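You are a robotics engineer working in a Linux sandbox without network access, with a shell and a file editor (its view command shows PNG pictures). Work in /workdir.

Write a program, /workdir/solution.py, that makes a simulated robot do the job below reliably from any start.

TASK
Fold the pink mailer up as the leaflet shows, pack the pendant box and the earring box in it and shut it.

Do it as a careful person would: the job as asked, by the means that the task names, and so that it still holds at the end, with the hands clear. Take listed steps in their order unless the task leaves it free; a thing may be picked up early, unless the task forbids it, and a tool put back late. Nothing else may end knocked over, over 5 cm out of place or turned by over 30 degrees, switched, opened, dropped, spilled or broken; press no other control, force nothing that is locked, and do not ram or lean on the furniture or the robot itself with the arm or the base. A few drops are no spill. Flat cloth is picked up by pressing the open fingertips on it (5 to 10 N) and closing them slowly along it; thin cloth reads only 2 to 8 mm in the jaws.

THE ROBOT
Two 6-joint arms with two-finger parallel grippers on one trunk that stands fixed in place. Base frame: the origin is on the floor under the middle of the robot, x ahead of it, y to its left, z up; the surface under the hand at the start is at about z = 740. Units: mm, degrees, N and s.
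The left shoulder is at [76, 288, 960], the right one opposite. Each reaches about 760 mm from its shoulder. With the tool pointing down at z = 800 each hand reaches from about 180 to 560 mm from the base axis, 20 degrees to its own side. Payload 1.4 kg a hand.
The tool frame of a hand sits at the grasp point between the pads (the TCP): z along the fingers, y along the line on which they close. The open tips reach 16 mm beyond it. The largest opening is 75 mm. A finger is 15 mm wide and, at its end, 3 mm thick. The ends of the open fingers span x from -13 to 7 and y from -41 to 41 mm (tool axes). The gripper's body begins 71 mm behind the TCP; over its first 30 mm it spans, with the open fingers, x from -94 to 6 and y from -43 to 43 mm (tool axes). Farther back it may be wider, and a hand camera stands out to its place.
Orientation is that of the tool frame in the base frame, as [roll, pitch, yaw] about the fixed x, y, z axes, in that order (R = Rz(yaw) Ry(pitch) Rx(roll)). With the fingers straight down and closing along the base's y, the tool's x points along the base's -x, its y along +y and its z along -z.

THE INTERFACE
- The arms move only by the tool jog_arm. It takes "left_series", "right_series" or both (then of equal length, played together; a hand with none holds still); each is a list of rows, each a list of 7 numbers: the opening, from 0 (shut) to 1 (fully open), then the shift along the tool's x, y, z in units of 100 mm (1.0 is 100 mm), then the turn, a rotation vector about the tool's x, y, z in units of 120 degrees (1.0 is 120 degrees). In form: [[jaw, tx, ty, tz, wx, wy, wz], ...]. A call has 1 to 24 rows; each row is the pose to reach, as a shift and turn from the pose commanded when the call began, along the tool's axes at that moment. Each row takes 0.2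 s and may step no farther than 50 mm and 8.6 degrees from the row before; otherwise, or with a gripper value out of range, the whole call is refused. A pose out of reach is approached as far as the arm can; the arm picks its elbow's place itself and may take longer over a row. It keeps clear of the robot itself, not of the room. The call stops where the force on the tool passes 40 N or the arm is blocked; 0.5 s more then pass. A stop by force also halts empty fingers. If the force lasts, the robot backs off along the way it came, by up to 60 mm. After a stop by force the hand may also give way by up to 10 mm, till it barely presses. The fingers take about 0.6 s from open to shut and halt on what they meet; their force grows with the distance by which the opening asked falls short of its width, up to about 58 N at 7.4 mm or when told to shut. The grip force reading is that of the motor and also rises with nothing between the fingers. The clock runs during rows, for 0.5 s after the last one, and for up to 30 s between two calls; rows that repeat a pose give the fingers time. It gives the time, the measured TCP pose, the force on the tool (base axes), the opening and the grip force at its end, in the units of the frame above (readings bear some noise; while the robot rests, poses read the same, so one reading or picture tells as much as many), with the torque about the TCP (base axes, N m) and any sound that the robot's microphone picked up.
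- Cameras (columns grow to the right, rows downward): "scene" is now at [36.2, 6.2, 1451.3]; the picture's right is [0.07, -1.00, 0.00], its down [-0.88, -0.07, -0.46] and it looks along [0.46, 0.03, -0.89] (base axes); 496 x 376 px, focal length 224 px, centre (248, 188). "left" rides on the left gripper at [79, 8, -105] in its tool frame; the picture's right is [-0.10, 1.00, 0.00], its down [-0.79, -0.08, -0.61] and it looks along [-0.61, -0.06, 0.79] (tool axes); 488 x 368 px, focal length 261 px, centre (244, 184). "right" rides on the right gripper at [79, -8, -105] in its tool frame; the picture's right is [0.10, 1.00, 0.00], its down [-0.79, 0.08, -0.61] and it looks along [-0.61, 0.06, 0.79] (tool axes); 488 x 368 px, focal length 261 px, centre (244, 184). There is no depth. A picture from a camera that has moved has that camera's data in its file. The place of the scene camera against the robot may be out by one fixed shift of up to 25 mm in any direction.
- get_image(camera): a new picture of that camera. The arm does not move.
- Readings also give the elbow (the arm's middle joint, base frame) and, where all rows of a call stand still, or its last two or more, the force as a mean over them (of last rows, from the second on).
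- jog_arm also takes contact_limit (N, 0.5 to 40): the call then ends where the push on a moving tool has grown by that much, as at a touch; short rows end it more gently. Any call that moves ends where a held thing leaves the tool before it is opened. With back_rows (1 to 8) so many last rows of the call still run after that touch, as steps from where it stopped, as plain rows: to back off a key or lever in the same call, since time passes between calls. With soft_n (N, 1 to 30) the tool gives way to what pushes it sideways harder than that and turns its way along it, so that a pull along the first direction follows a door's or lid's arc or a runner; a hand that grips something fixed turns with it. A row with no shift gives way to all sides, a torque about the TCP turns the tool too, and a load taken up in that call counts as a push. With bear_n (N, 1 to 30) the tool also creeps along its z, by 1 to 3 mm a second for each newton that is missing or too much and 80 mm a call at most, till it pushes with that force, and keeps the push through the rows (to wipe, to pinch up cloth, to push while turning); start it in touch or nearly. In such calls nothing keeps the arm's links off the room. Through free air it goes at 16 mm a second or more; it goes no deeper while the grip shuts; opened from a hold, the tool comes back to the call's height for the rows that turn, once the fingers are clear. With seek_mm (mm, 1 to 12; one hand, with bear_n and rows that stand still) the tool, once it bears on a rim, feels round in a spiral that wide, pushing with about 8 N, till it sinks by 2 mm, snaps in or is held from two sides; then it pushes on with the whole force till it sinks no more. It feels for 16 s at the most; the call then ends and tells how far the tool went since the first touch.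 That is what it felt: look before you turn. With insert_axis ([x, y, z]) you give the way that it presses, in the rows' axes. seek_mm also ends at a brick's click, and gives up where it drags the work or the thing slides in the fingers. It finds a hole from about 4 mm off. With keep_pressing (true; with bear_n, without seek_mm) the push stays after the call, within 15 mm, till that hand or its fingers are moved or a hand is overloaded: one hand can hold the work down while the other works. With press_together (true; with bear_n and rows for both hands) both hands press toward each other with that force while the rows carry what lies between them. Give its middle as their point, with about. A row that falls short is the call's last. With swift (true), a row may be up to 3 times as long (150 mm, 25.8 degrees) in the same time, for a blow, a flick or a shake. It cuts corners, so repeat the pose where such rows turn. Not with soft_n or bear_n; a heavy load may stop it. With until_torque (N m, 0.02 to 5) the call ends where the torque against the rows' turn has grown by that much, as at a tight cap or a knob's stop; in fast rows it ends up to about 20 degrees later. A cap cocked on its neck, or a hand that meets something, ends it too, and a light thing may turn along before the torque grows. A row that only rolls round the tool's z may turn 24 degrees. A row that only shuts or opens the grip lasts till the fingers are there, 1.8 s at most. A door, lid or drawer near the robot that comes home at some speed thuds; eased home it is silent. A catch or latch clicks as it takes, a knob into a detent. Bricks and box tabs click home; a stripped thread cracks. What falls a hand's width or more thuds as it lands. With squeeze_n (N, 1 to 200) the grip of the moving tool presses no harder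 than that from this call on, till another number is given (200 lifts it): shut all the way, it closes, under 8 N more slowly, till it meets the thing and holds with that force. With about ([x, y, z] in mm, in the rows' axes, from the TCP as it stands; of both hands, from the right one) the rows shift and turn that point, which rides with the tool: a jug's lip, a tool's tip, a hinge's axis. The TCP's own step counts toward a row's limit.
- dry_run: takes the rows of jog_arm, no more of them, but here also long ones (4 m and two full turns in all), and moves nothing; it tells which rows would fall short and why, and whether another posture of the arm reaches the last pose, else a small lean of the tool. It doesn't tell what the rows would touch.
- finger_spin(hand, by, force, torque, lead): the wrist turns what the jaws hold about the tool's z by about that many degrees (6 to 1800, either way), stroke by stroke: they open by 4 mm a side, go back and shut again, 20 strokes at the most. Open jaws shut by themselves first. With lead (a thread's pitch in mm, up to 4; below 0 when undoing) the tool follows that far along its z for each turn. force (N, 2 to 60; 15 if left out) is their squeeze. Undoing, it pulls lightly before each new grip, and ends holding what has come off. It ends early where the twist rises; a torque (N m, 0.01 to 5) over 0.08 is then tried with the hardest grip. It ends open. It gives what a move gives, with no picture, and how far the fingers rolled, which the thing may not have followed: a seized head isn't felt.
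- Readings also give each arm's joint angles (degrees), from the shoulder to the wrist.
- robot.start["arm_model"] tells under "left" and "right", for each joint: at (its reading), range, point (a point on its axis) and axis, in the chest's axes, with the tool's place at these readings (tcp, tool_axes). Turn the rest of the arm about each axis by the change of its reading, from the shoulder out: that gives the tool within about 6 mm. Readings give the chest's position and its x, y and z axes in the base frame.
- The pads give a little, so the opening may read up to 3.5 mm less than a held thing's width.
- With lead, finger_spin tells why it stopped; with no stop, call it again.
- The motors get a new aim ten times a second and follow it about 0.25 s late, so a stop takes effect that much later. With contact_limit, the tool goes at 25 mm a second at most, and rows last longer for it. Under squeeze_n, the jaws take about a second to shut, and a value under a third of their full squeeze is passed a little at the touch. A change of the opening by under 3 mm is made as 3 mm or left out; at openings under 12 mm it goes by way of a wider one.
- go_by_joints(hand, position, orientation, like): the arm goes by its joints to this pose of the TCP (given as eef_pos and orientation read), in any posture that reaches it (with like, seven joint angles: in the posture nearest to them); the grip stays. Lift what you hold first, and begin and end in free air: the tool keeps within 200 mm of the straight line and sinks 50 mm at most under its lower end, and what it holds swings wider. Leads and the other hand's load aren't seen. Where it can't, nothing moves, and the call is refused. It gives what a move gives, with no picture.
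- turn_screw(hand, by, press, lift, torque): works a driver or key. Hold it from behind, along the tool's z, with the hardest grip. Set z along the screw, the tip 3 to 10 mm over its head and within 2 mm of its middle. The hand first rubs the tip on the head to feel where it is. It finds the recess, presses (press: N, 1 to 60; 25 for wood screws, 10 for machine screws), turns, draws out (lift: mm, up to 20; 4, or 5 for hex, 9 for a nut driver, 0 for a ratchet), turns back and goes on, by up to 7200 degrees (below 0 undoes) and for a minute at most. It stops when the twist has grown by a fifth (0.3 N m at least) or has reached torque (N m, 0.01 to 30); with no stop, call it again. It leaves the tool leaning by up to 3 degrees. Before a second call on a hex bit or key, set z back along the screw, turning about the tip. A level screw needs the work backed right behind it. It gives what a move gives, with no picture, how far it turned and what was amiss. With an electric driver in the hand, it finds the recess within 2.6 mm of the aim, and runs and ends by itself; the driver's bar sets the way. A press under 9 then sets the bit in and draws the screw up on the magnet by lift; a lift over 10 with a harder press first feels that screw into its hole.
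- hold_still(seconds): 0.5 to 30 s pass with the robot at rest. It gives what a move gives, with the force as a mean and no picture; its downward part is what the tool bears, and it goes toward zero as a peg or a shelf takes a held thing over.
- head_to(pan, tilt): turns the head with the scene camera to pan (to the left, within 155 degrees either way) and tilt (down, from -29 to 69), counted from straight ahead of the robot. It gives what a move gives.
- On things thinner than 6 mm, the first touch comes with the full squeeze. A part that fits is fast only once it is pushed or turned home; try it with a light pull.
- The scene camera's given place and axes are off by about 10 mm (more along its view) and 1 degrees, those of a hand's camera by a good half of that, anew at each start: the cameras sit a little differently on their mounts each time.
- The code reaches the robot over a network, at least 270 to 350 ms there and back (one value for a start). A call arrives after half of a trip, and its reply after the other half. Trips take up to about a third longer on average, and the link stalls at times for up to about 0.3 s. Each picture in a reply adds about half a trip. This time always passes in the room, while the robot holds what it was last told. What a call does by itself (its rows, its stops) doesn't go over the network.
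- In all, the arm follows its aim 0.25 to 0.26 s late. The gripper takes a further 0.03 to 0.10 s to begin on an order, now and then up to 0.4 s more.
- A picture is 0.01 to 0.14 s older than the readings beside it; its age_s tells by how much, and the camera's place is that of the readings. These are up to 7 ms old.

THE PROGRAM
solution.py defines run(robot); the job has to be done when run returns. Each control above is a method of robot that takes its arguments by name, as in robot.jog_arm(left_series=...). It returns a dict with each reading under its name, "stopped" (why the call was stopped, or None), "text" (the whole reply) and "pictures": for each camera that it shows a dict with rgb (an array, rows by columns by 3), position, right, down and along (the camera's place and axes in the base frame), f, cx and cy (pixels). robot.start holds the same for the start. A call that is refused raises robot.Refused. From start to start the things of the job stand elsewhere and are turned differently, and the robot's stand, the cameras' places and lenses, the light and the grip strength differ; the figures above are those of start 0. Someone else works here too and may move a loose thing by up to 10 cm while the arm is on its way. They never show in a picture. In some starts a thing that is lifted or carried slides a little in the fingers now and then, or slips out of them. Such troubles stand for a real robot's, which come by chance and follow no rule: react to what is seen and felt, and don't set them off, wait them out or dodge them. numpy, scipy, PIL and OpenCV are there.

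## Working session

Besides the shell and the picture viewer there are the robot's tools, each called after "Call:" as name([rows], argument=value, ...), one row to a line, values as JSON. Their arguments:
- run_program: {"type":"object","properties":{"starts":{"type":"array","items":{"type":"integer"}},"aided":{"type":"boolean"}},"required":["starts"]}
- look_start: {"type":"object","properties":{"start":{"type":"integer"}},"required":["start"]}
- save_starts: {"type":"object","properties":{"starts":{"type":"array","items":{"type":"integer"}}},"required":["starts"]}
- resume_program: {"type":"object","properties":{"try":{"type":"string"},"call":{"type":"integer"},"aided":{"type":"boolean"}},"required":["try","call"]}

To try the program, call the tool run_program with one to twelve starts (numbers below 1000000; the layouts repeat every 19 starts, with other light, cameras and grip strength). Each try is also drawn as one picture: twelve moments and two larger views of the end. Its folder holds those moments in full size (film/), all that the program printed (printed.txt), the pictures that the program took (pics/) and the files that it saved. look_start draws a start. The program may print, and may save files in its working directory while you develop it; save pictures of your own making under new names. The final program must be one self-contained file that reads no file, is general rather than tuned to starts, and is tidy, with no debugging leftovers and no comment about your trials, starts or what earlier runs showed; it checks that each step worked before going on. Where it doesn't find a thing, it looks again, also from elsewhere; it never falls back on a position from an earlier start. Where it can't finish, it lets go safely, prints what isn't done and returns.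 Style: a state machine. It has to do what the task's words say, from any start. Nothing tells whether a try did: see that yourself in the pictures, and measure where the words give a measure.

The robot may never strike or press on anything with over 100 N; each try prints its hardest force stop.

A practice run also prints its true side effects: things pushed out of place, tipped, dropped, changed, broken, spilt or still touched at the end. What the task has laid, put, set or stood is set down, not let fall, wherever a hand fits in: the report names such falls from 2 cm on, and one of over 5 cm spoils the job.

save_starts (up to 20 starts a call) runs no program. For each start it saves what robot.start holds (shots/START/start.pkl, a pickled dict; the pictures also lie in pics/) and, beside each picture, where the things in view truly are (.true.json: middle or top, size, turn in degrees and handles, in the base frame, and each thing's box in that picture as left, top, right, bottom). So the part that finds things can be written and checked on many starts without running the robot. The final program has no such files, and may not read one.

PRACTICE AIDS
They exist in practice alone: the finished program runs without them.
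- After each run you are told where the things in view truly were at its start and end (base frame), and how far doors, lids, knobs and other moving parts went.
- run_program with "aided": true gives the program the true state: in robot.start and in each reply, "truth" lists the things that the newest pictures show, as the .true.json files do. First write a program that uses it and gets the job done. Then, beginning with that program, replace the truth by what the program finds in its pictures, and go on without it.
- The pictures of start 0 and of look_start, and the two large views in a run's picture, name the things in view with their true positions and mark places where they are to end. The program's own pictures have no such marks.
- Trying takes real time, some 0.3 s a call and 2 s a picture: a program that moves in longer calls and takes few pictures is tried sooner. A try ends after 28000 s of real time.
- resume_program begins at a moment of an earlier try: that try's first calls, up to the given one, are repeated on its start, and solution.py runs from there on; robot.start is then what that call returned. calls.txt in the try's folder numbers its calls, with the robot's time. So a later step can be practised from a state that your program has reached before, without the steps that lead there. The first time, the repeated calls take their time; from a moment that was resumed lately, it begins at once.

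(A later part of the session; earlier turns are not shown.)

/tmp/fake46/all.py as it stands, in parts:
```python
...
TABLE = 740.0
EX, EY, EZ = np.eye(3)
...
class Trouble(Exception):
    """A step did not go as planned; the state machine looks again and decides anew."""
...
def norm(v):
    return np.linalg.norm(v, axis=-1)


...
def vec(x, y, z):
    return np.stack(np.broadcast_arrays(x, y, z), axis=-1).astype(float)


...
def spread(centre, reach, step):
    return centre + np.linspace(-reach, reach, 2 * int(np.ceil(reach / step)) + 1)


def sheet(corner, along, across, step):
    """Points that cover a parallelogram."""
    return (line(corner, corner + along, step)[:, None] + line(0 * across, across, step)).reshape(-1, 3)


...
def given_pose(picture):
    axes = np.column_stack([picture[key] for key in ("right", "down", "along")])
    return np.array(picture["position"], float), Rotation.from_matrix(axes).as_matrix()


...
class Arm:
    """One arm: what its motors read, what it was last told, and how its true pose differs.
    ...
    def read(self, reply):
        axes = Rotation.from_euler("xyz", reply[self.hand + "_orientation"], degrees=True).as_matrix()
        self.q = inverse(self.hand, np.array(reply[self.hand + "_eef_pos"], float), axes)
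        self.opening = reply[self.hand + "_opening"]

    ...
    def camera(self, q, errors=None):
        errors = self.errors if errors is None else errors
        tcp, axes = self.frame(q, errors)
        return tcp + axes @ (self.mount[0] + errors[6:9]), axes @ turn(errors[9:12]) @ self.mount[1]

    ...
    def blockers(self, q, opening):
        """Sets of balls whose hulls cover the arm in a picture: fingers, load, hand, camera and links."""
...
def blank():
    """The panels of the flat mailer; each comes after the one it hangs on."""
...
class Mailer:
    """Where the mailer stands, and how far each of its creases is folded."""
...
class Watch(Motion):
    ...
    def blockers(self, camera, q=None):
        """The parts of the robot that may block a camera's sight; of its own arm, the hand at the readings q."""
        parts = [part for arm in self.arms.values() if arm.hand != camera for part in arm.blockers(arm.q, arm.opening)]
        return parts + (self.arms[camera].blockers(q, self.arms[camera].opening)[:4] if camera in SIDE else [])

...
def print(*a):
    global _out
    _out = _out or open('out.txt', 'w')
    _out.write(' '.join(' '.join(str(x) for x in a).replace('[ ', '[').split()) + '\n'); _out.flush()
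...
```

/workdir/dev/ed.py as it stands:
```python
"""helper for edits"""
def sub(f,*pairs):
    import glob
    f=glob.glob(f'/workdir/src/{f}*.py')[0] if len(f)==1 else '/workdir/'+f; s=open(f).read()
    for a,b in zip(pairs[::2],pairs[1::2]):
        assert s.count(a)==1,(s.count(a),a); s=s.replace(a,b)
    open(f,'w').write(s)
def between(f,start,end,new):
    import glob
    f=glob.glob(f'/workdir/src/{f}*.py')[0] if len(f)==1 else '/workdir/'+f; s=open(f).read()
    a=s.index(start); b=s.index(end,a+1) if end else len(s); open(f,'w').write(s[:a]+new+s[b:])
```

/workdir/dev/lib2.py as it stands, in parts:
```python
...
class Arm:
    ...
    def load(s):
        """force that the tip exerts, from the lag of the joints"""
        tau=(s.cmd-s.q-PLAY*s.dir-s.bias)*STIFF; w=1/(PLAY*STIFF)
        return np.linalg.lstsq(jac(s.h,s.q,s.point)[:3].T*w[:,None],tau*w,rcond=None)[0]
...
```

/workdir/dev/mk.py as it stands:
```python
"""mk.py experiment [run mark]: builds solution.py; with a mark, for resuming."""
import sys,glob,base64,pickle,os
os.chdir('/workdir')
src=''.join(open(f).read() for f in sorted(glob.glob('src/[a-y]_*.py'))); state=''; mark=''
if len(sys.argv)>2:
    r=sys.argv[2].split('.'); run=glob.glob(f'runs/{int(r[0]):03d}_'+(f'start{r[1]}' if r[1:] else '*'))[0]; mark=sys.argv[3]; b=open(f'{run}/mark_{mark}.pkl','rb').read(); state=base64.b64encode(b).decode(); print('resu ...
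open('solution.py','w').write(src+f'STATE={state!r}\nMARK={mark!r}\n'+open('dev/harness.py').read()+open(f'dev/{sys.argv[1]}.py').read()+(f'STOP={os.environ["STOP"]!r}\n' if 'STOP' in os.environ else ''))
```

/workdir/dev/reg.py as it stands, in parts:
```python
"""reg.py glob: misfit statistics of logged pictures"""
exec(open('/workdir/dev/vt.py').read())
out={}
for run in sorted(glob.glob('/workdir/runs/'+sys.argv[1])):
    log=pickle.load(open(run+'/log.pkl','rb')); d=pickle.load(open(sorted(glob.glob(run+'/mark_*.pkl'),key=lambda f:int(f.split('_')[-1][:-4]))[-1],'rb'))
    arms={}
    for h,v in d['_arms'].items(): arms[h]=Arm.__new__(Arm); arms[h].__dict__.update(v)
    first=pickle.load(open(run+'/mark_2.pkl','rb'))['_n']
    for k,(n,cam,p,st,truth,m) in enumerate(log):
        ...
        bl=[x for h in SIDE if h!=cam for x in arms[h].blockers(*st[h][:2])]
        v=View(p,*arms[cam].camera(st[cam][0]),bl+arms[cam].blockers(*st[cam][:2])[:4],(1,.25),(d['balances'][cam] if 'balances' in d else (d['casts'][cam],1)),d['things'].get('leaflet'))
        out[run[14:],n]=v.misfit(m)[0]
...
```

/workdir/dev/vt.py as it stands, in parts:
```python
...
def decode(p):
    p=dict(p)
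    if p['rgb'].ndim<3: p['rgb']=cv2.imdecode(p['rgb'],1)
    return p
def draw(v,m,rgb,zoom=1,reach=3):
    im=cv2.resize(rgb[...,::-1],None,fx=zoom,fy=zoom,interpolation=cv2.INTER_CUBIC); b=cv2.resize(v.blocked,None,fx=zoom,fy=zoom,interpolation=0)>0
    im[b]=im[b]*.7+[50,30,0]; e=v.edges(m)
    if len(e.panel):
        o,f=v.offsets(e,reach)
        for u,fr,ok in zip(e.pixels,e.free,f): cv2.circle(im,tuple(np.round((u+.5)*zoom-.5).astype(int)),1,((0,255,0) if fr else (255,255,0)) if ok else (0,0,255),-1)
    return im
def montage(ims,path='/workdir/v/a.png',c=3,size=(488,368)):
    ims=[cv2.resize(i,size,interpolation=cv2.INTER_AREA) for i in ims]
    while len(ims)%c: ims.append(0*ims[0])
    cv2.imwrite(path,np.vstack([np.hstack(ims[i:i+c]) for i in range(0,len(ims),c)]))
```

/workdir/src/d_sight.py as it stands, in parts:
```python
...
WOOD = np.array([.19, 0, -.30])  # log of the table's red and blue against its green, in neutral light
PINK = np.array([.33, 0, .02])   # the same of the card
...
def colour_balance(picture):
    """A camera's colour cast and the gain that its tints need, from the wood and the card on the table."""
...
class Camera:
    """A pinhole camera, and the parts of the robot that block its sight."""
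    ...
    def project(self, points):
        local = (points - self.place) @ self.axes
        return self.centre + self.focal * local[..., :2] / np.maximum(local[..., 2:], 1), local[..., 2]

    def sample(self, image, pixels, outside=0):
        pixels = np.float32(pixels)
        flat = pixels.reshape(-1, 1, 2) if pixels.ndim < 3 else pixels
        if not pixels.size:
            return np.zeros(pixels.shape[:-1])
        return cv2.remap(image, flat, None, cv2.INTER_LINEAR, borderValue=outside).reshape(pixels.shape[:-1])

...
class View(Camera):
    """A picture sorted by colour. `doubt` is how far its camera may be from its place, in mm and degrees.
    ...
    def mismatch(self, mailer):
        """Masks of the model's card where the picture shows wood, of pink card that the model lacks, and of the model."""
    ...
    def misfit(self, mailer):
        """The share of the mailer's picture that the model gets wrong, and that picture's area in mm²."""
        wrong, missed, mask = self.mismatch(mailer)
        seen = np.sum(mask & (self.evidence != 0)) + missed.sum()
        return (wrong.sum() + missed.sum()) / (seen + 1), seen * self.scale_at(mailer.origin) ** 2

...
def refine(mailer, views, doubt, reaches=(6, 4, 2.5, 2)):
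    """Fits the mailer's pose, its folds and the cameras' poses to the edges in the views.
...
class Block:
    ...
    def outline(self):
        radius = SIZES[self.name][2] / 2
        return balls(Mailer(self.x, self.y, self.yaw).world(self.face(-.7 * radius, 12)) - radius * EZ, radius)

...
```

View /workdir/v/a.png

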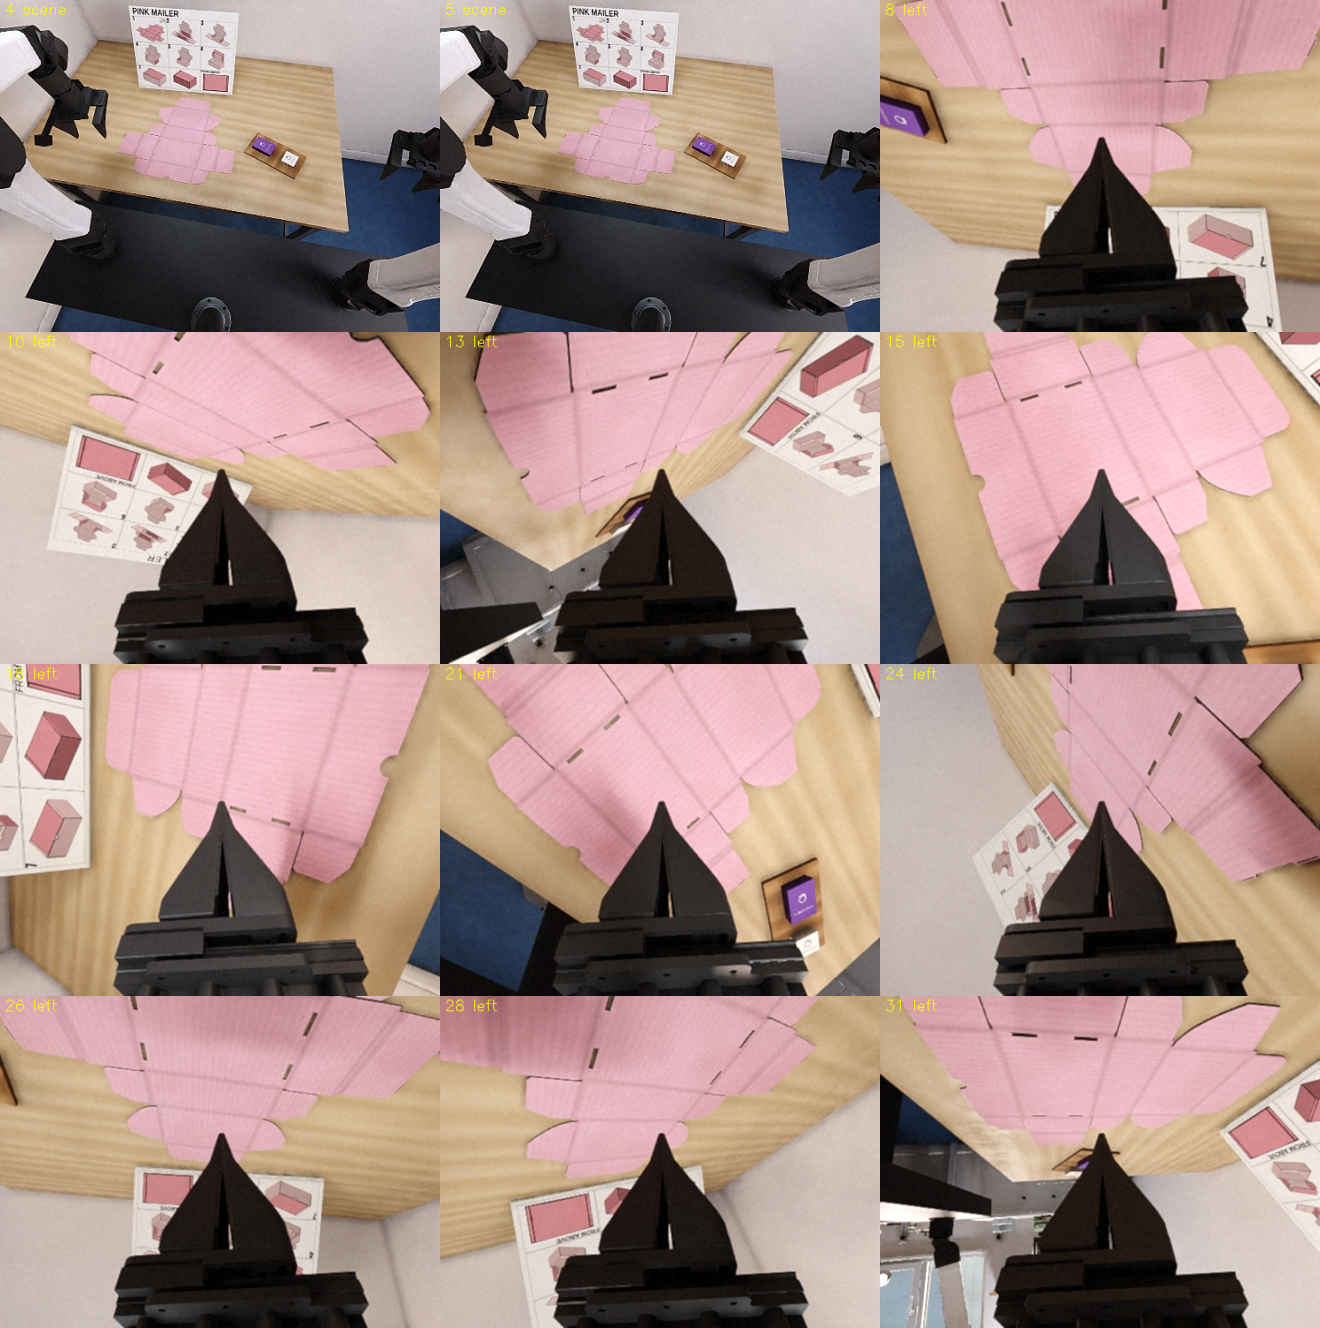

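```bash
cd /workdir && cat > /tmp/t.py <<'E'
exec(open('/workdir/dev/vt.py').read())
np.set_printoptions(precision=2)
run='/workdir/runs/133_start48'
d=pickle.load(open(run+'/mark_2.pkl','rb')); print(d['balances']); ims=[]
arms={}
for h,v in d['_arms'].items(): arms[h]=Arm.__new__(Arm); arms[h].__dict__.update(v)
for n,cam,p,st,truth,m in pickle.load(open(run+'/log.pkl','rb')):
    if cam=='right' and n<104:
        p=decode(p); m=Mailer(*m); arms[cam].errors=st[cam][2]
        v=View(p,*arms[cam].camera(st[cam][0]),arms[cam].blockers(*st[cam][:2])[:4],(15,3),d['balances'][cam],d['things'].get('leaflet'))
        refine(m,[v],{},(45, 30, 20, 12, 8, 5, 3, 2, 2))
        im=draw(v,m,p['rgb']); wrong,missed,mask=v.mismatch(m); im[wrong]=(0,0,255); im[missed]=(255,0,0)
        cv2.putText(im,f'{n} %.3f'%v.misfit(m)[0],(5,16),0,.55,(0,255,255),1); ims.append(im); print(n,'%.3f'%v.misfit(m)[0],end='; ')
montage(ims[:9],size=(440,332))
E
python3 /tmp/t.py
```

```text
{'scene': (array([-0.02,  0.  ,  0.05]), np.float64(1.265012818108742)), 'left': (array([-0.01,  0.  ,  0.02]), np.float64(1.1778647391908001)), 'right': (array([0.15, 0.  , 0.21]), np.float64(1.8))}
43 0.951; 45 0.915; 48 0.950; 50 0.939; 52 0.917; 54 0.924; 56 0.952; 59 0.953; 61 0.930; 63 0.935; 65 0.953; 67 0.926; 69 0.953; 71 0.937; 73 0.941; 75 0.935; 77 0.933; 79 0.946; 82 0.931; 85 0.930; 87 0.914; 89 0.953; 91 0.950; 93 0.919; 95 0.912; 97 0.949; 99 0.912; 101 0.946; 103 0.950; 
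```

View /workdir/v/a.png

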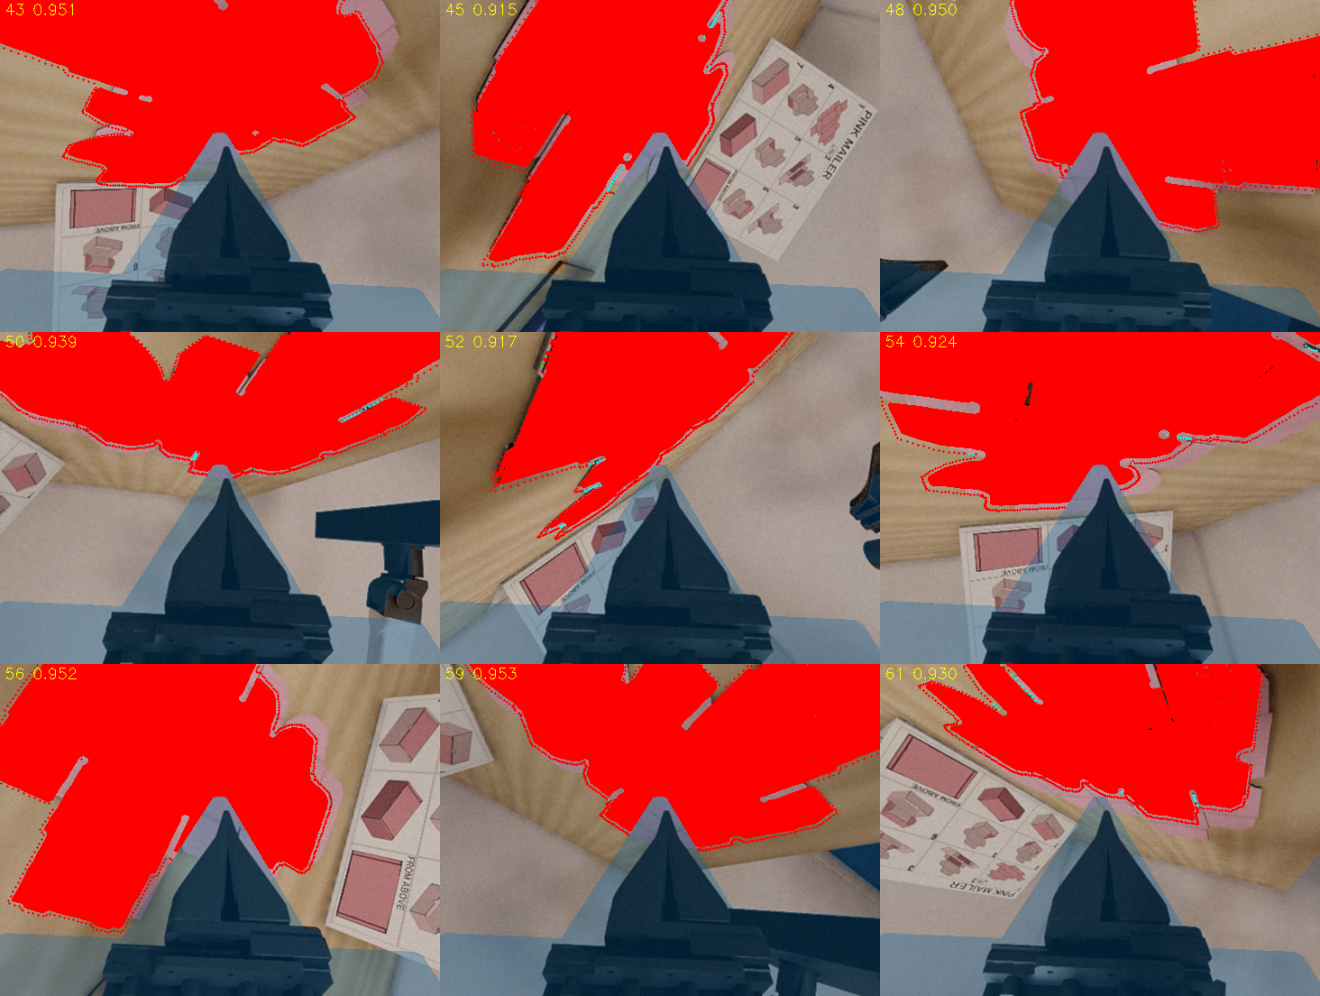

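```bash
cd /workdir && cat > /tmp/e.py <<'E'
exec(open('/workdir/dev/ed.py').read())
between('d','def colour_balance','class Camera','''def colour_balance(picture, blank=None):
    """A camera's colour cast and the gain that its tints need, from the wood and the card on the table; or None."""
    camera = Camera(picture, *given_pose(picture))
    points = sheet(vec(250, blank.y - 300 if blank else -150, TABLE), (420 if blank else 330) * EX, 600 * EY, 6)
    soft = cv2.GaussianBlur(picture["rgb"].astype(np.float32), (0, 0), 1.5) + 2
    colours = np.column_stack([camera.sample(channel, camera.project(points)[0]) for channel in cv2.split(soft)])
    lit = (colours.min(1) > 30) & (colours[:, 0] > 80)
    if lit.sum() < 100:
        return None
    tints = np.log(colours[lit] / colours[lit, 1:2])
    if blank:
        distances = cKDTree(blank.outline()[:, :3]).query(points[lit])[0]
        seeds = distances >= min(25, distances.max()), distances <= max(6, distances.min())
    else:
        seeds = tints[:, 2] <= np.percentile(tints[:, 2], 30), tints.sum(1) >= np.percentile(tints.sum(1), 80)
    wood, card = (np.median(tints[seed], axis=0) for seed in seeds)
    for _ in range(3):
        near = norm(card - wood) / 3 + .01
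        wood, card = (np.median(tints[norm(tints - tint) <= max(near, norm(tints - tint).min())], axis=0)
                      for tint in (wood, card))
    gain = np.clip((PINK - WOOD).sum() / max((card - wood).sum(), .01), 1, 1.8)
    return np.r_[wood - WOOD / gain, gain]


''')
E
python3 /tmp/e.py; cat > /tmp/t.py <<'E'
exec(open('/workdir/dev/vt.py').read())
from scipy.spatial import cKDTree
np.set_printoptions(precision=2)
for run in sorted(glob.glob('/workdir/runs/13[23]_*')+glob.glob('/workdir/runs/129_*')):
    try: d=pickle.load(open(run+'/mark_2.pkl','rb'))
    except Exception: continue
    B={'left':[],'right':[]}
    for n,cam,p,st,truth,m in pickle.load(open(run+'/log.pkl','rb')):
        if cam in B and n<min(d['_n'],80): B[cam].append(colour_balance(decode(p),Mailer(*m)))
    s=run[14:]
    for c,b in B.items():
        b=np.array([x for x in b if x is not None])
        if not len(b): continue
        med=np.median(b,0); dev=np.abs(b-med)[:,:3].max(1)
        s+=f'  {c[0]} {med[[0,2,3]]} first {dev[0]:.2f} max {dev.max():.2f} bad {(dev>.06).sum()}/{len(b)}'
    print(s)
E
python3 /tmp/t.py
```

```text
129_start22  l [ 0.01 -0.1   1.  ] first 0.00 max 0.07 bad 1/11  r [ 0.06 -0.12  1.  ] first 0.03 max 0.11 bad 1/11
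129_start25  l [-0.02  0.02  1.05] first 0.01 max 0.10 bad 1/11  r [-0.04  0.01  1.07] first 0.02 max 0.02 bad 0/11
129_start33
129_start34  l [-0.01  0.01  1.18] first 0.03 max 0.04 bad 0/11  r [-0.03  0.    1.16] first 0.02 max 0.02 bad 0/11
129_start35  l [ 0.01 -0.07  1.01] first 0.00 max 0.02 bad 0/12  r [ 0.04 -0.11  1.01] first 0.01 max 0.13 bad 1/11
129_start36  l [-0.04  0.01  1.13] first 0.02 max 0.10 bad 1/11  r [0.   0.02 1.15] first 0.20 max 0.21 bad 5/11
129_start37  l [-0.02  0.02  1.08] first 0.01 max 0.03 bad 0/11  r [ 0.02 -0.02  1.  ] first 0.05 max 0.22 bad 4/11
129_start38  l [-0.   -0.06  1.  ] first 0.01 max 0.07 bad 1/11  r [ 0.02 -0.09  1.  ] first 0.00 max 0.03 bad 0/11
129_start39  l [-0.04  0.04  1.13] first 0.01 max 0.02 bad 0/11  r [-0.03  0.01  1.12] first 0.01 max 0.21 bad 1/11
129_start40  l [-0.02  0.01  1.14] first 0.02 max 0.02 bad 0/11  r [-0.02  0.01  1.14] first 0.01 max 0.02 bad 0/11
132_start33  l [-0.01  0.03  1.53] first 0.01 max 0.04 bad 0/13  r [0.01 0.06 1.55] first 0.01 max 0.01 bad 0/12
132_start40  l [-0.02  0.01  1.14] first 0.02 max 0.02 bad 0/11  r [-0.02  0.01  1.14] first 0.01 max 0.02 bad 0/11
132_start41  l [ 0.01 -0.01  1.21] first 0.01 max 0.01 bad 0/11  r [ 0.01 -0.01  1.22] first 0.01 max 0.02 bad 0/11
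132_start42  l [ 0.01 -0.02  1.  ] first 0.01 max 0.12 bad 1/11  r [-0.01 -0.01  1.  ] first 0.01 max 0.05 bad 0/11
132_start46  l [0.02 0.01 1.03] first 0.01 max 0.03 bad 0/11  r [0.02 0.   1.01] first 0.00 max 0.02 bad 0/11
132_start47  l [0.03 0.05 1.  ] first 0.00 max 0.02 bad 0/11  r [-0.02  0.09  1.01] first 0.00 max 0.02 bad 0/11
132_start49  l [-0.    0.04  1.23] first 0.01 max 0.02 bad 0/13  r [-0.03  0.03  1.22] first 0.00 max 0.02 bad 0/11
132_start58  l [ 0.03 -0.05  1.29] first 0.02 max 0.03 bad 0/11  r [ 0.   -0.02  1.27] first 0.03 max 0.03 bad 0/11
133_start33  l [-0.01  0.03  1.53] first 0.01 max 0.04 bad 0/13  r [0.01 0.05 1.55] first 0.01 max 0.01 bad 0/12
133_start43  l [-0.    0.04  1.03] first 0.01 max 0.20 bad 1/11  r [0.01 0.   1.  ] first 0.06 max 0.06 bad 1/11
133_start44  l [-0.03  0.08  1.  ] first 0.01 max 0.19 bad 2/11  r [-0.02  0.06  1.  ] first 0.00 max 0.03 bad 0/11
133_start45  l [-0.05  0.01  1.  ] first 0.00 max 0.15 bad 1/12  r [-0.07  0.02  1.  ] first 0.02 max 0.05 bad 0/11
133_start46  l [0.02 0.01 1.03] first 0.01 max 0.03 bad 0/11  r [0.02 0.   1.01] first 0.00 max 0.02 bad 0/11
133_start48  l [-0.01  0.01  1.24] first 0.00 max 0.02 bad 0/11  r [0.05 0.01 1.53] first 0.03 max 0.19 bad 8/18
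133_start50  l [-0.01 -0.01  1.08] first 0.01 max 0.02 bad 0/12  r [-0.08  0.02  1.07] first 0.01 max 0.03 bad 0/11
133_start51  l [ 0.06 -0.06  1.68] first 0.02 max 0.02 bad 0/11  r [-0.02 -0.01  1.71] first 0.01 max 0.20 bad 1/11
133_start53  l [ 0.03 -0.06  1.  ] first 0.01 max 0.04 bad 0/11  r [ 0.07 -0.08  1.  ] first 0.02 max 0.02 bad 0/11
133_start54  l [-0.01  0.    1.34] first 0.00 max 0.02 bad 0/12  r [-0.01 -0.01  1.37] first 0.01 max 0.05 bad 0/11
```

```bash
cd /workdir && cat > /tmp/t2.py <<'E'
exec(open('/workdir/dev/vt.py').read())
from scipy.spatial import cKDTree
np.set_printoptions(precision=2); ims=[]
for run in ('129_start36','133_start48'):
    k=0
    for n,cam,p,st,truth,m in pickle.load(open(f'/workdir/runs/{run}/log.pkl','rb')):
        if cam=='right' and k<6:
            k+=1; p=decode(p); blank=Mailer(*m); b=colour_balance(p,blank); c=Camera(p,*given_pose(p))
            pts=sheet(vec(250,blank.y-300,TABLE),420*EX,600*EY,6); dist=cKDTree(blank.outline()[:,:3]).query(pts)[0]; im=p['rgb'][...,::-1].copy()
            for u,dd in zip(c.project(pts)[0],dist):
                if abs(u).max()<2000 and (dd>=25 or dd<=6): cv2.circle(im,tuple(np.int32(u)),1,(0,160,0) if dd>=25 else (255,0,0),-1)
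            cv2.putText(im,f'{b}',(5,360),0,.7,(0,255,255),2); ims.append(im)
montage(ims,c=4,size=(330,250))
E
python3 /tmp/t2.py
```

```text
(no output)
```

View /workdir/v/a.png

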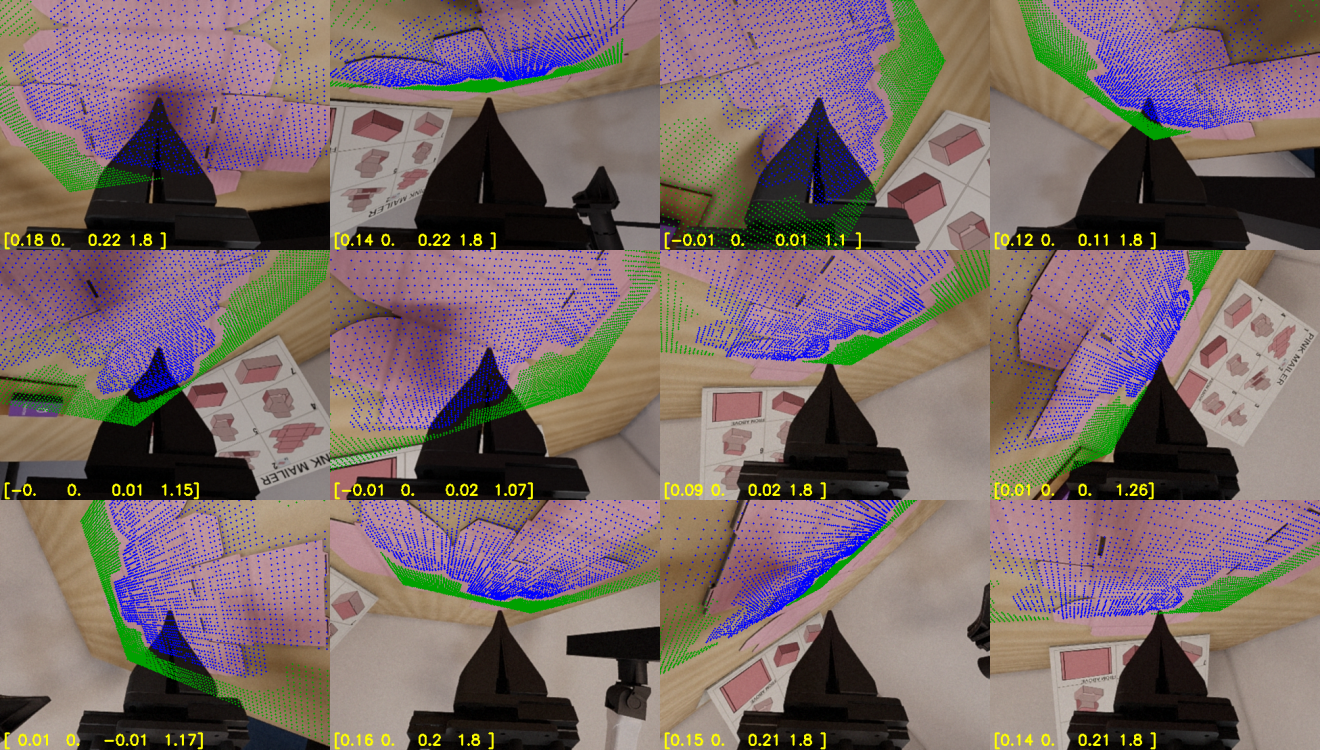

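```bash
cd /workdir && cat > /tmp/e.py <<'E'
exec(open('/workdir/dev/ed.py').read())
between('d','def colour_balance','class Camera','''def colour_balance(picture):
    """A camera's colour cast and the gain that its tints need, from the pair of common tints most like wood and card."""
    colours = cv2.GaussianBlur(picture["rgb"].astype(np.float32), (0, 0), 1.5)[::3, ::3].reshape(-1, 3) + 2
    colours = colours[(colours.min(1) > 30) & (colours[:, 0] > 80) & (colours.max(1) < 252)]
    if len(colours) < 500:
        raise Trouble("a camera does not show the table")
    tints = np.log(colours / colours[:, 1:2])
    counts = np.histogram2d(tints[:, 0], tints[:, 2], 200, [(-1, 1)] * 2)[0]
    density, casts = cv2.GaussianBlur(counts, (0, 0), 2), vec(spread(0, .16, .01)[:, None], 0, spread(0, .2, .01))
    pairs = casts.reshape(-1, 1, 1, 3) + np.linspace(.45, 1.15, 15)[:, None, None] * [WOOD, PINK]
    cells = np.int32(100 + 100 * pairs.reshape(-1, 2, 3))
    wood, card = pairs.reshape(-1, 2, 3)[density[cells[..., 0], cells[..., 2]].prod(1).argmax()]
    for _ in range(3):
        near = norm(card - wood) / 3
        wood, card = (np.median(tints[norm(tints - tint) <= max(near, norm(tints - tint).min())], axis=0)
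                      for tint in (wood, card))
    gain = np.clip((PINK - WOOD).sum() / max((card - wood).sum(), .01), 1, 2.2)
    return np.r_[wood - WOOD / gain, gain]


''')
E
python3 /tmp/e.py; sed -i 's/colour_balance(decode(p),Mailer(\*m))/colour_balance(decode(p))/' /tmp/t.py; sed -i "s/B={'left':\[\],'right':\[\]}/B={'left':[],'right':[],'scene':[]}/; s/first {dev\[0\]:.2f} //; s/    s=run\[14:\]/    s=run[14:]; old=d.get('balances',{}).get('scene')/; s/    print(s)/    print(s, old and np.r_[old[0][[0,2]],old[1]])/" /tmp/t.py; python3 /tmp/t.py | sed 's/  */ /g'
```

```text
129_start22 l [ 0.02 -0.11 1. ] max 0.06 bad 0/11 r [ 0.07 -0.13 1. ] max 0.05 bad 0/11 s [ 0.06 -0.13 1. ] max 0.00 bad 0/2 None
129_start25 l [-0.02 0.02 1.04] max 0.04 bad 0/11 r [-0.04 0.01 1.05] max 0.02 bad 0/11 s [-0.04 0.03 1.03] max 0.00 bad 0/2 None
129_start33 s [-0.05 0.07 1.59] max 0.01 bad 0/3 None
129_start34 l [-0.02 0.02 1.13] max 0.03 bad 0/11 r [-0.03 -0. 1.13] max 0.03 bad 0/11 s [-0.04 0.01 1.17] max 0.00 bad 0/2 None
129_start35 l [ 0.01 -0.07 1. ] max 0.05 bad 0/12 r [ 0.04 -0.12 1. ] max 0.03 bad 0/11 s [ 0.01 -0.07 1. ] max 0.00 bad 0/2 None
129_start36 l [-0.04 0.01 1.1 ] max 0.04 bad 0/11 r [-0. 0. 1.1] max 0.04 bad 0/11 s [ 0.01 -0.01 1.14] max 0.00 bad 0/2 None
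129_start37 l [-0.02 0.02 1.06] max 0.04 bad 0/11 r [ 0.01 -0.03 1. ] max 0.04 bad 0/11 s [-0.03 0.01 1. ] max 0.00 bad 0/2 None
129_start38 l [ 0. -0.05 1. ] max 0.05 bad 0/11 r [ 0.03 -0.08 1. ] max 0.03 bad 0/11 s [ 0.02 -0.06 1. ] max 0.00 bad 0/2 None
129_start39 l [-0.04 0.04 1.09] max 0.03 bad 0/11 r [-0.03 0.02 1.09] max 0.02 bad 0/11 s [-0. -0.01 1.11] max 0.00 bad 0/2 None
129_start40 l [-0.02 0.01 1.12] max 0.02 bad 0/11 r [-0.02 0.01 1.13] max 0.03 bad 0/11 s [-0.08 0.04 1.15] max 0.00 bad 0/2 None
132_start33 l [-0.01 0.03 1.47] max 0.05 bad 0/13 r [0.02 0.05 1.51] max 0.03 bad 0/12 s [-0.05 0.07 1.59] max 0.00 bad 0/2 [-0.07 0.08 1.6 ]
132_start40 l [-0.02 0.01 1.12] max 0.02 bad 0/11 r [-0.02 0.01 1.13] max 0.03 bad 0/11 s [-0.08 0.04 1.15] max 0.00 bad 0/2 [-0.08 0.05 1.18]
132_start41 l [ 0.01 -0.01 1.2 ] max 0.03 bad 0/11 r [ 0.01 -0.02 1.2 ] max 0.05 bad 0/11 s [ 0.08 -0.07 1.21] max 0.00 bad 0/2 [ 0.07 -0.06 1.23]
132_start42 l [ 0.02 -0.03 1. ] max 0.04 bad 0/11 r [ 0. -0.03 1. ] max 0.05 bad 0/11 s [-0.04 -0.02 1. ] max 0.00 bad 0/2 [-0.06 0.01 1. ]
132_start46 l [0.02 0.01 1.02] max 0.02 bad 0/11 r [ 0.03 -0.01 1. ] max 0.03 bad 0/11 s [-0. 0.02 1.04] max 0.00 bad 0/2 [-0. 0.02 1.07]
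132_start47 l [0.03 0.07 1. ] max 0.03 bad 0/11 r [-0.01 0.08 1. ] max 0.03 bad 0/11 s [-0.02 0.06 1. ] max 0.00 bad 0/2 [-0.03 0.07 1. ]
132_start49 l [-0.01 0.05 1.2 ] max 0.02 bad 0/13 r [-0.03 0.04 1.21] max 0.02 bad 0/11 s [-0.01 0.02 1.25] max 0.00 bad 0/2 [-0.01 0.03 1.29]
132_start58 l [ 0.04 -0.05 1.3 ] max 0.03 bad 0/11 r [ 0. -0.03 1.24] max 0.02 bad 0/11 s [ 0.03 -0.04 1.29] max 0.00 bad 0/2 [ 0.02 -0.03 1.31]
133_start33 l [-0.01 0.03 1.47] max 0.05 bad 0/13 r [0.02 0.05 1.51] max 0.03 bad 0/12 s [-0.05 0.07 1.59] max 0.00 bad 0/2 [-0.07 0.08 1.6 ]
133_start43 l [-0.01 0.04 1. ] max 0.04 bad 0/11 r [ 0.01 -0.01 1. ] max 0.04 bad 0/11 s [-0.02 0.01 1.01] max 0.00 bad 0/2 [-0.02 0.01 1.03]
133_start44 l [-0.03 0.07 1. ] max 0.06 bad 1/11 r [-0.02 0.06 1. ] max 0.03 bad 0/11 s [-0.02 0.04 1. ] max 0.00 bad 0/2 [-0.03 0.06 1. ]
133_start45 l [-0.04 -0.01 1. ] max 0.05 bad 0/12 r [-0.07 0.02 1. ] max 0.04 bad 0/11 s [-0.03 -0.04 1. ] max 0.00 bad 0/2 [-0.03 -0.03 1. ]
133_start46 l [0.02 0.01 1.02] max 0.02 bad 0/11 r [ 0.03 -0.01 1. ] max 0.03 bad 0/11 s [-0.01 0.02 1.04] max 0.00 bad 0/2 [-0. 0.02 1.07]
133_start48 l [-0.01 0.01 1.2 ] max 0.02 bad 0/11 r [ 0.01 -0. 1.18] max 0.03 bad 0/18 s [-0.01 0.03 1.22] max 0.00 bad 0/2 [-0.02 0.05 1.27]
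133_start50 l [-0.01 -0. 1.02] max 0.02 bad 0/12 r [-0.08 0.03 1. ] max 0.03 bad 0/11 s [-0.02 0. 1.02] max 0.00 bad 0/2 [-0.02 0. 1.09]
133_start51 l [ 0.06 -0.06 1.62] max 0.03 bad 0/11 r [-0.02 -0.02 1.64] max 0.01 bad 0/11 s [ 0. -0.01 1.67] max 0.00 bad 0/2 [-0.01 0.02 1.79]
133_start53 l [ 0.03 -0.05 1. ] max 0.05 bad 0/11 r [ 0.07 -0.08 1. ] max 0.05 bad 0/11 s [ 0.02 -0.09 1. ] max 0.00 bad 0/2 [ 0.02 -0.08 1. ]
133_start54 l [-0.01 0.01 1.3 ] max 0.02 bad 0/12 r [-0.01 -0.01 1.31] max 0.02 bad 0/11 s [-0.01 -0.01 1.31] max 0.00 bad 0/2 [-0.01 0.01 1.36]
```

```bash
cd /workdir && ls runs | tail -5 && grep -n "def colour_balance" -A48 src/d_sight.py && grep -n "balance" src/*.py | head -30
```

```text
133_start48
133_start50
133_start51
133_start53
133_start54
53:def colour_balance(picture):
54-    """A camera's colour cast and the gain that its tints need, from the pair of common tints most like wood and card."""
55-    colours = cv2.GaussianBlur(picture["rgb"].astype(np.float32), (0, 0), 1.5)[::3, ::3].reshape(-1, 3) + 2
56-    colours = colours[(colours.min(1) > 30) & (colours[:, 0] > 80) & (colours.max(1) < 252)]
57-    if len(colours) < 500:
58-        raise Trouble("a camera does not show the table")
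59-    tints = np.log(colours / colours[:, 1:2])
60-    counts = np.histogram2d(tints[:, 0], tints[:, 2], 200, [(-1, 1)] * 2)[0]
61-    density, casts = cv2.GaussianBlur(counts, (0, 0), 2), vec(spread(0, .16, .01)[:, None], 0, spread(0, .2, .01))
62-    pairs = casts.reshape(-1, 1, 1, 3) + np.linspace(.45, 1.15, 15)[:, None, None] * [WOOD, PINK]
63-    cells = np.int32(100 + 100 * pairs.reshape(-1, 2, 3))
64-    wood, card = pairs.reshape(-1, 2, 3)[density[cells[..., 0], cells[..., 2]].prod(1).argmax()]
65-    for _ in range(3):
66-        near = norm(card - wood) / 3
67-        wood, card = (np.median(tints[norm(tints - tint) <= max(near, norm(tints - tint).min())], axis=0)
68-                      for tint in (wood, card))
69-    gain = np.clip((PINK - WOOD).sum() / max((card - wood).sum(), .01), 1, 2.2)
70-    return np.r_[wood - WOOD / gain, gain]
71-
72-
73-class Camera:
74-    """A pinhole camera, and the parts of the robot that block its sight."""
75-
76-    def __init__(self, picture, place, axes, blockers=()):
77-        self.size, self.focal = np.array(picture["rgb"].shape[1::-1]), picture["f"]
78-        self.centre = np.array([picture["cx"], picture["cy"]]) - .5
79-        self.place, self.axes = place, axes
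80-        self.robot = self.blocked = self.hulls(blockers)
81-
82-    def hulls(self, parts):
83-        """A mask of the hulls of these sets of balls."""
84-        mask = np.zeros(self.size[::-1], np.uint8)
85-        for part in parts:
86-            pixels, depth = self.project(part[:, :3])
87-            radius = self.focal * part[:, 3] / np.maximum(depth, 1) + 2
88-            ring = pixels[:, None] + radius[:, None, None] * heading(np.arange(0, 360, 45))[:, :2]
89-            if (depth > 25).sum() > 1:
90-                cv2.fillConvexPoly(mask, cv2.convexHull(ring[depth > 25].reshape(-1, 2).astype(np.int32)), 1)
91-        return mask
92-
93-    def project(self, points):
94-        local = (points - self.place) @ self.axes
95-        return self.centre + self.focal * local[..., :2] / np.maximum(local[..., 2:], 1), local[..., 2]
96-
97-    def sample(self, image, pixels, outside=0):
98-        pixels = np.float32(pixels)
99-        flat = pixels.reshape(-1, 1, 2) if pixels.ndim < 3 else pixels
100-        if not pixels.size:
101-            return np.zeros(pixels.shape[:-1])
src/d_sight.py:53:def colour_balance(picture):
src/d_sight.py:160:    def __init__(self, picture, place, axes, blockers, doubt, balance, leaflet=None):
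src/d_sight.py:164:        raw, (cast, gain) = picture["rgb"].astype(np.float32), balance
src/f_watch.py:23:        self.balances, self.blocks, self.front_edge = {}, {}, None
src/f_watch.py:34:        if camera not in self.balances:
src/f_watch.py:35:            self.balances[camera] = colour_balance(picture)
src/f_watch.py:42:        return View(picture, *pose, blockers, doubt, self.balances[camera], self.things.get("leaflet"))
src/f_watch.py:70:            self.balances.clear()
```

```bash
cd /workdir && sed -i 's/    return np.r_\[wood - WOOD \/ gain, gain\]/    return wood - WOOD \/ gain, gain/' src/d_sight.py && cat dev/cast.py | head -30; time python3 dev/cast.py 2>&1 | tail -8; python3 dev/mk.py j1; cat dev/s.sh; dev/s.sh 133 | cut -c1-220
```

```text
import glob,sys,json,cv2,pickle,numpy as np
exec(''.join(open(f).read() for f in sorted(glob.glob('/workdir/src/[a-d]_*.py'))))
np.set_printoptions(precision=2,suppress=True,linewidth=200)
G=[]
for d in sorted(glob.glob('/workdir/shots/*'),key=lambda d:int(d.split('/')[-1])):
    st=pickle.load(open(d+'/start.pkl','rb'))
    tr=json.load(open(d+'/pics/000_scene.true.json')); tr=tr if isinstance(tr,list) else tr.get('things',tr)
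    t=[x for x in tr if x['name']=='pink mailer']
    if not t: continue
    m=Mailer(*t[0]['centre'][:2],t[0]['yaw']+90)
    arms={h:Arm(h,st) for h in SIDE}
    for cam,p in st['pictures'].items():
        bl=[x for h in SIDE for x in arms[h].blockers(arms[h].q,arms[h].opening)[:3 if h==cam else None]]
        c=Camera(p,*given_pose(p),bl); v0=View(p,*given_pose(p),bl,(1,1),(np.zeros(3),1))
        sil=v0.silhouette(m); inner=(cv2.erode(sil,disc(13 if cam=='scene' else 41))>0)&(c.robot==0)&(v0.bright>40)
        if inner.sum()<(400 if cam=='scene' else 25000): continue
        b=colour_balance(p); v=View(p,*given_pose(p),bl,(1,1),b); G.append(b[1])
        far=(cv2.dilate(sil,disc(21 if cam=='scene' else 61))==0)&(c.robot==0)
        a,f=v.card[inner].mean(),v.card[far].mean()
        if a<.96 or f>.03 or b[1]>1.3: print(d[15:],cam,b[0][[0,2]],'gain %.2f card %.2f false %.3f'%(b[1],a,f))
print(len(G),np.percentile(G,[0,25,50,75,90,100]))
130 left [-0.   -0.03] gain 1.00 card 1.00 false 0.062
131 scene [-0.01  0.03] gain 1.00 card 0.91 false 0.016
132 scene [-0.05  0.  ] gain 1.04 card 0.93 false 0.008
132 left [-0.   -0.04] gain 1.03 card 0.98 false 0.044
133 left [0.03 0.04] gain 1.00 card 1.00 false 0.059
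136 scene [ 0.   -0.05] gain 1.11 card 0.92 false 0.001
137 scene [ 0.01 -0.01] gain 1.32 card 0.92 false 0.016
93 [1.   1.   1.   1.06 1.14 1.5 ]
#!/bin/bash
# s.sh run [context]: troubles of each try
cd /workdir; for R in $(ls -d runs/$1_* | sort -V); do echo "== $R: $(grep -E '^[0-9]+ ' $R/out.txt | tail -1 | cut -c1-60) $(tail -2 $R/out.txt | tr '\n' ' ' | cut -c1-110)"; python3 - $R/out.txt <<'P'
import sys,re,collections
last='';c=collections.Counter()
for l in open(sys.argv[1]):
    m=re.match(r'(\d+) (.*) \[call (\d+)',l)
    if m:
        c[m[2]]+=1
        if c[m[2]]>1+m[2].startswith('pack'): print('   again',m[1],m[2])
        last=m[1]
    elif re.match(r'Could|Traceback|\w*Error',l) or l.startswith('TEXT') and 'left the tool' not in l: print('  ',last,l.strip()[:150])
P
done
== runs/133_start33: 39 stand clear [call 613 t 1496 cpu 109] The mailer is folded, packed and shut. END cpu 108 wall 925 calls 614 
== runs/133_start43: 38 stand clear [call 598 t 1477 cpu 103] The mailer is folded, packed and shut. END cpu 103 wall 916 calls 599 
== runs/133_start44: 39 stand clear [call 622 t 1527 cpu 105] The mailer is folded, packed and shut. END cpu 104 wall 916 calls 623 
== runs/133_start45: 41 stand clear [call 657 t 1573 cpu 115] The mailer is folded, packed and shut. END cpu 115 wall 974 calls 658 
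   again 3 move the mailer to work on the back wall
   10 Could not crease the back wall: the left hand cannot reach its aim.
   again 11 crease the back wall
   15 Could not set the back wall upright: the right hand cannot reach its aim.
== runs/133_start46: 39 stand clear [call 625 t 1538 cpu 105] The mailer is folded, packed and shut. END cpu 105 wall 941 calls 626 
   again 3 move the mailer to work on the back wall
== runs/133_start48: 5 survey the table [call 421 t 1137 cpu 104] STOPPED END cpu 104 wall 523 calls 421 
   1 Could not survey the table: the right hand has too few views of the blank.
   again 2 survey the table
   2 Could not survey the table: the right hand has too few views of the blank.
   again 3 survey the table
   3 Could not survey the table: the right hand has too few views of the blank.
   again 4 survey the table
   4 Could not survey the table: the right hand has too few views of the blank.
   again 5 survey the table
== runs/133_start50: 40 stand clear [call 611 t 1543 cpu 109] The mailer is folded, packed and shut. END cpu 108 wall 931 calls 612 
== runs/133_start51: 38 stand clear [call 595 t 1405 cpu 102] The mailer is folded, packed and shut. END cpu 102 wall 887 calls 596 
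== runs/133_start53: 39 stand clear [call 610 t 1518 cpu 106] The mailer is folded, packed and shut. END cpu 105 wall 939 calls 611 
== runs/133_start54: 39 stand clear [call 613 t 1496 cpu 105] The mailer is folded, packed and shut. END cpu 104 wall 943 calls 614 
   13 Could not set the back wall upright: the right hand cannot reach its aim.
real	0m7.310s
user	0m7.151s
sys	0m0.313s
```

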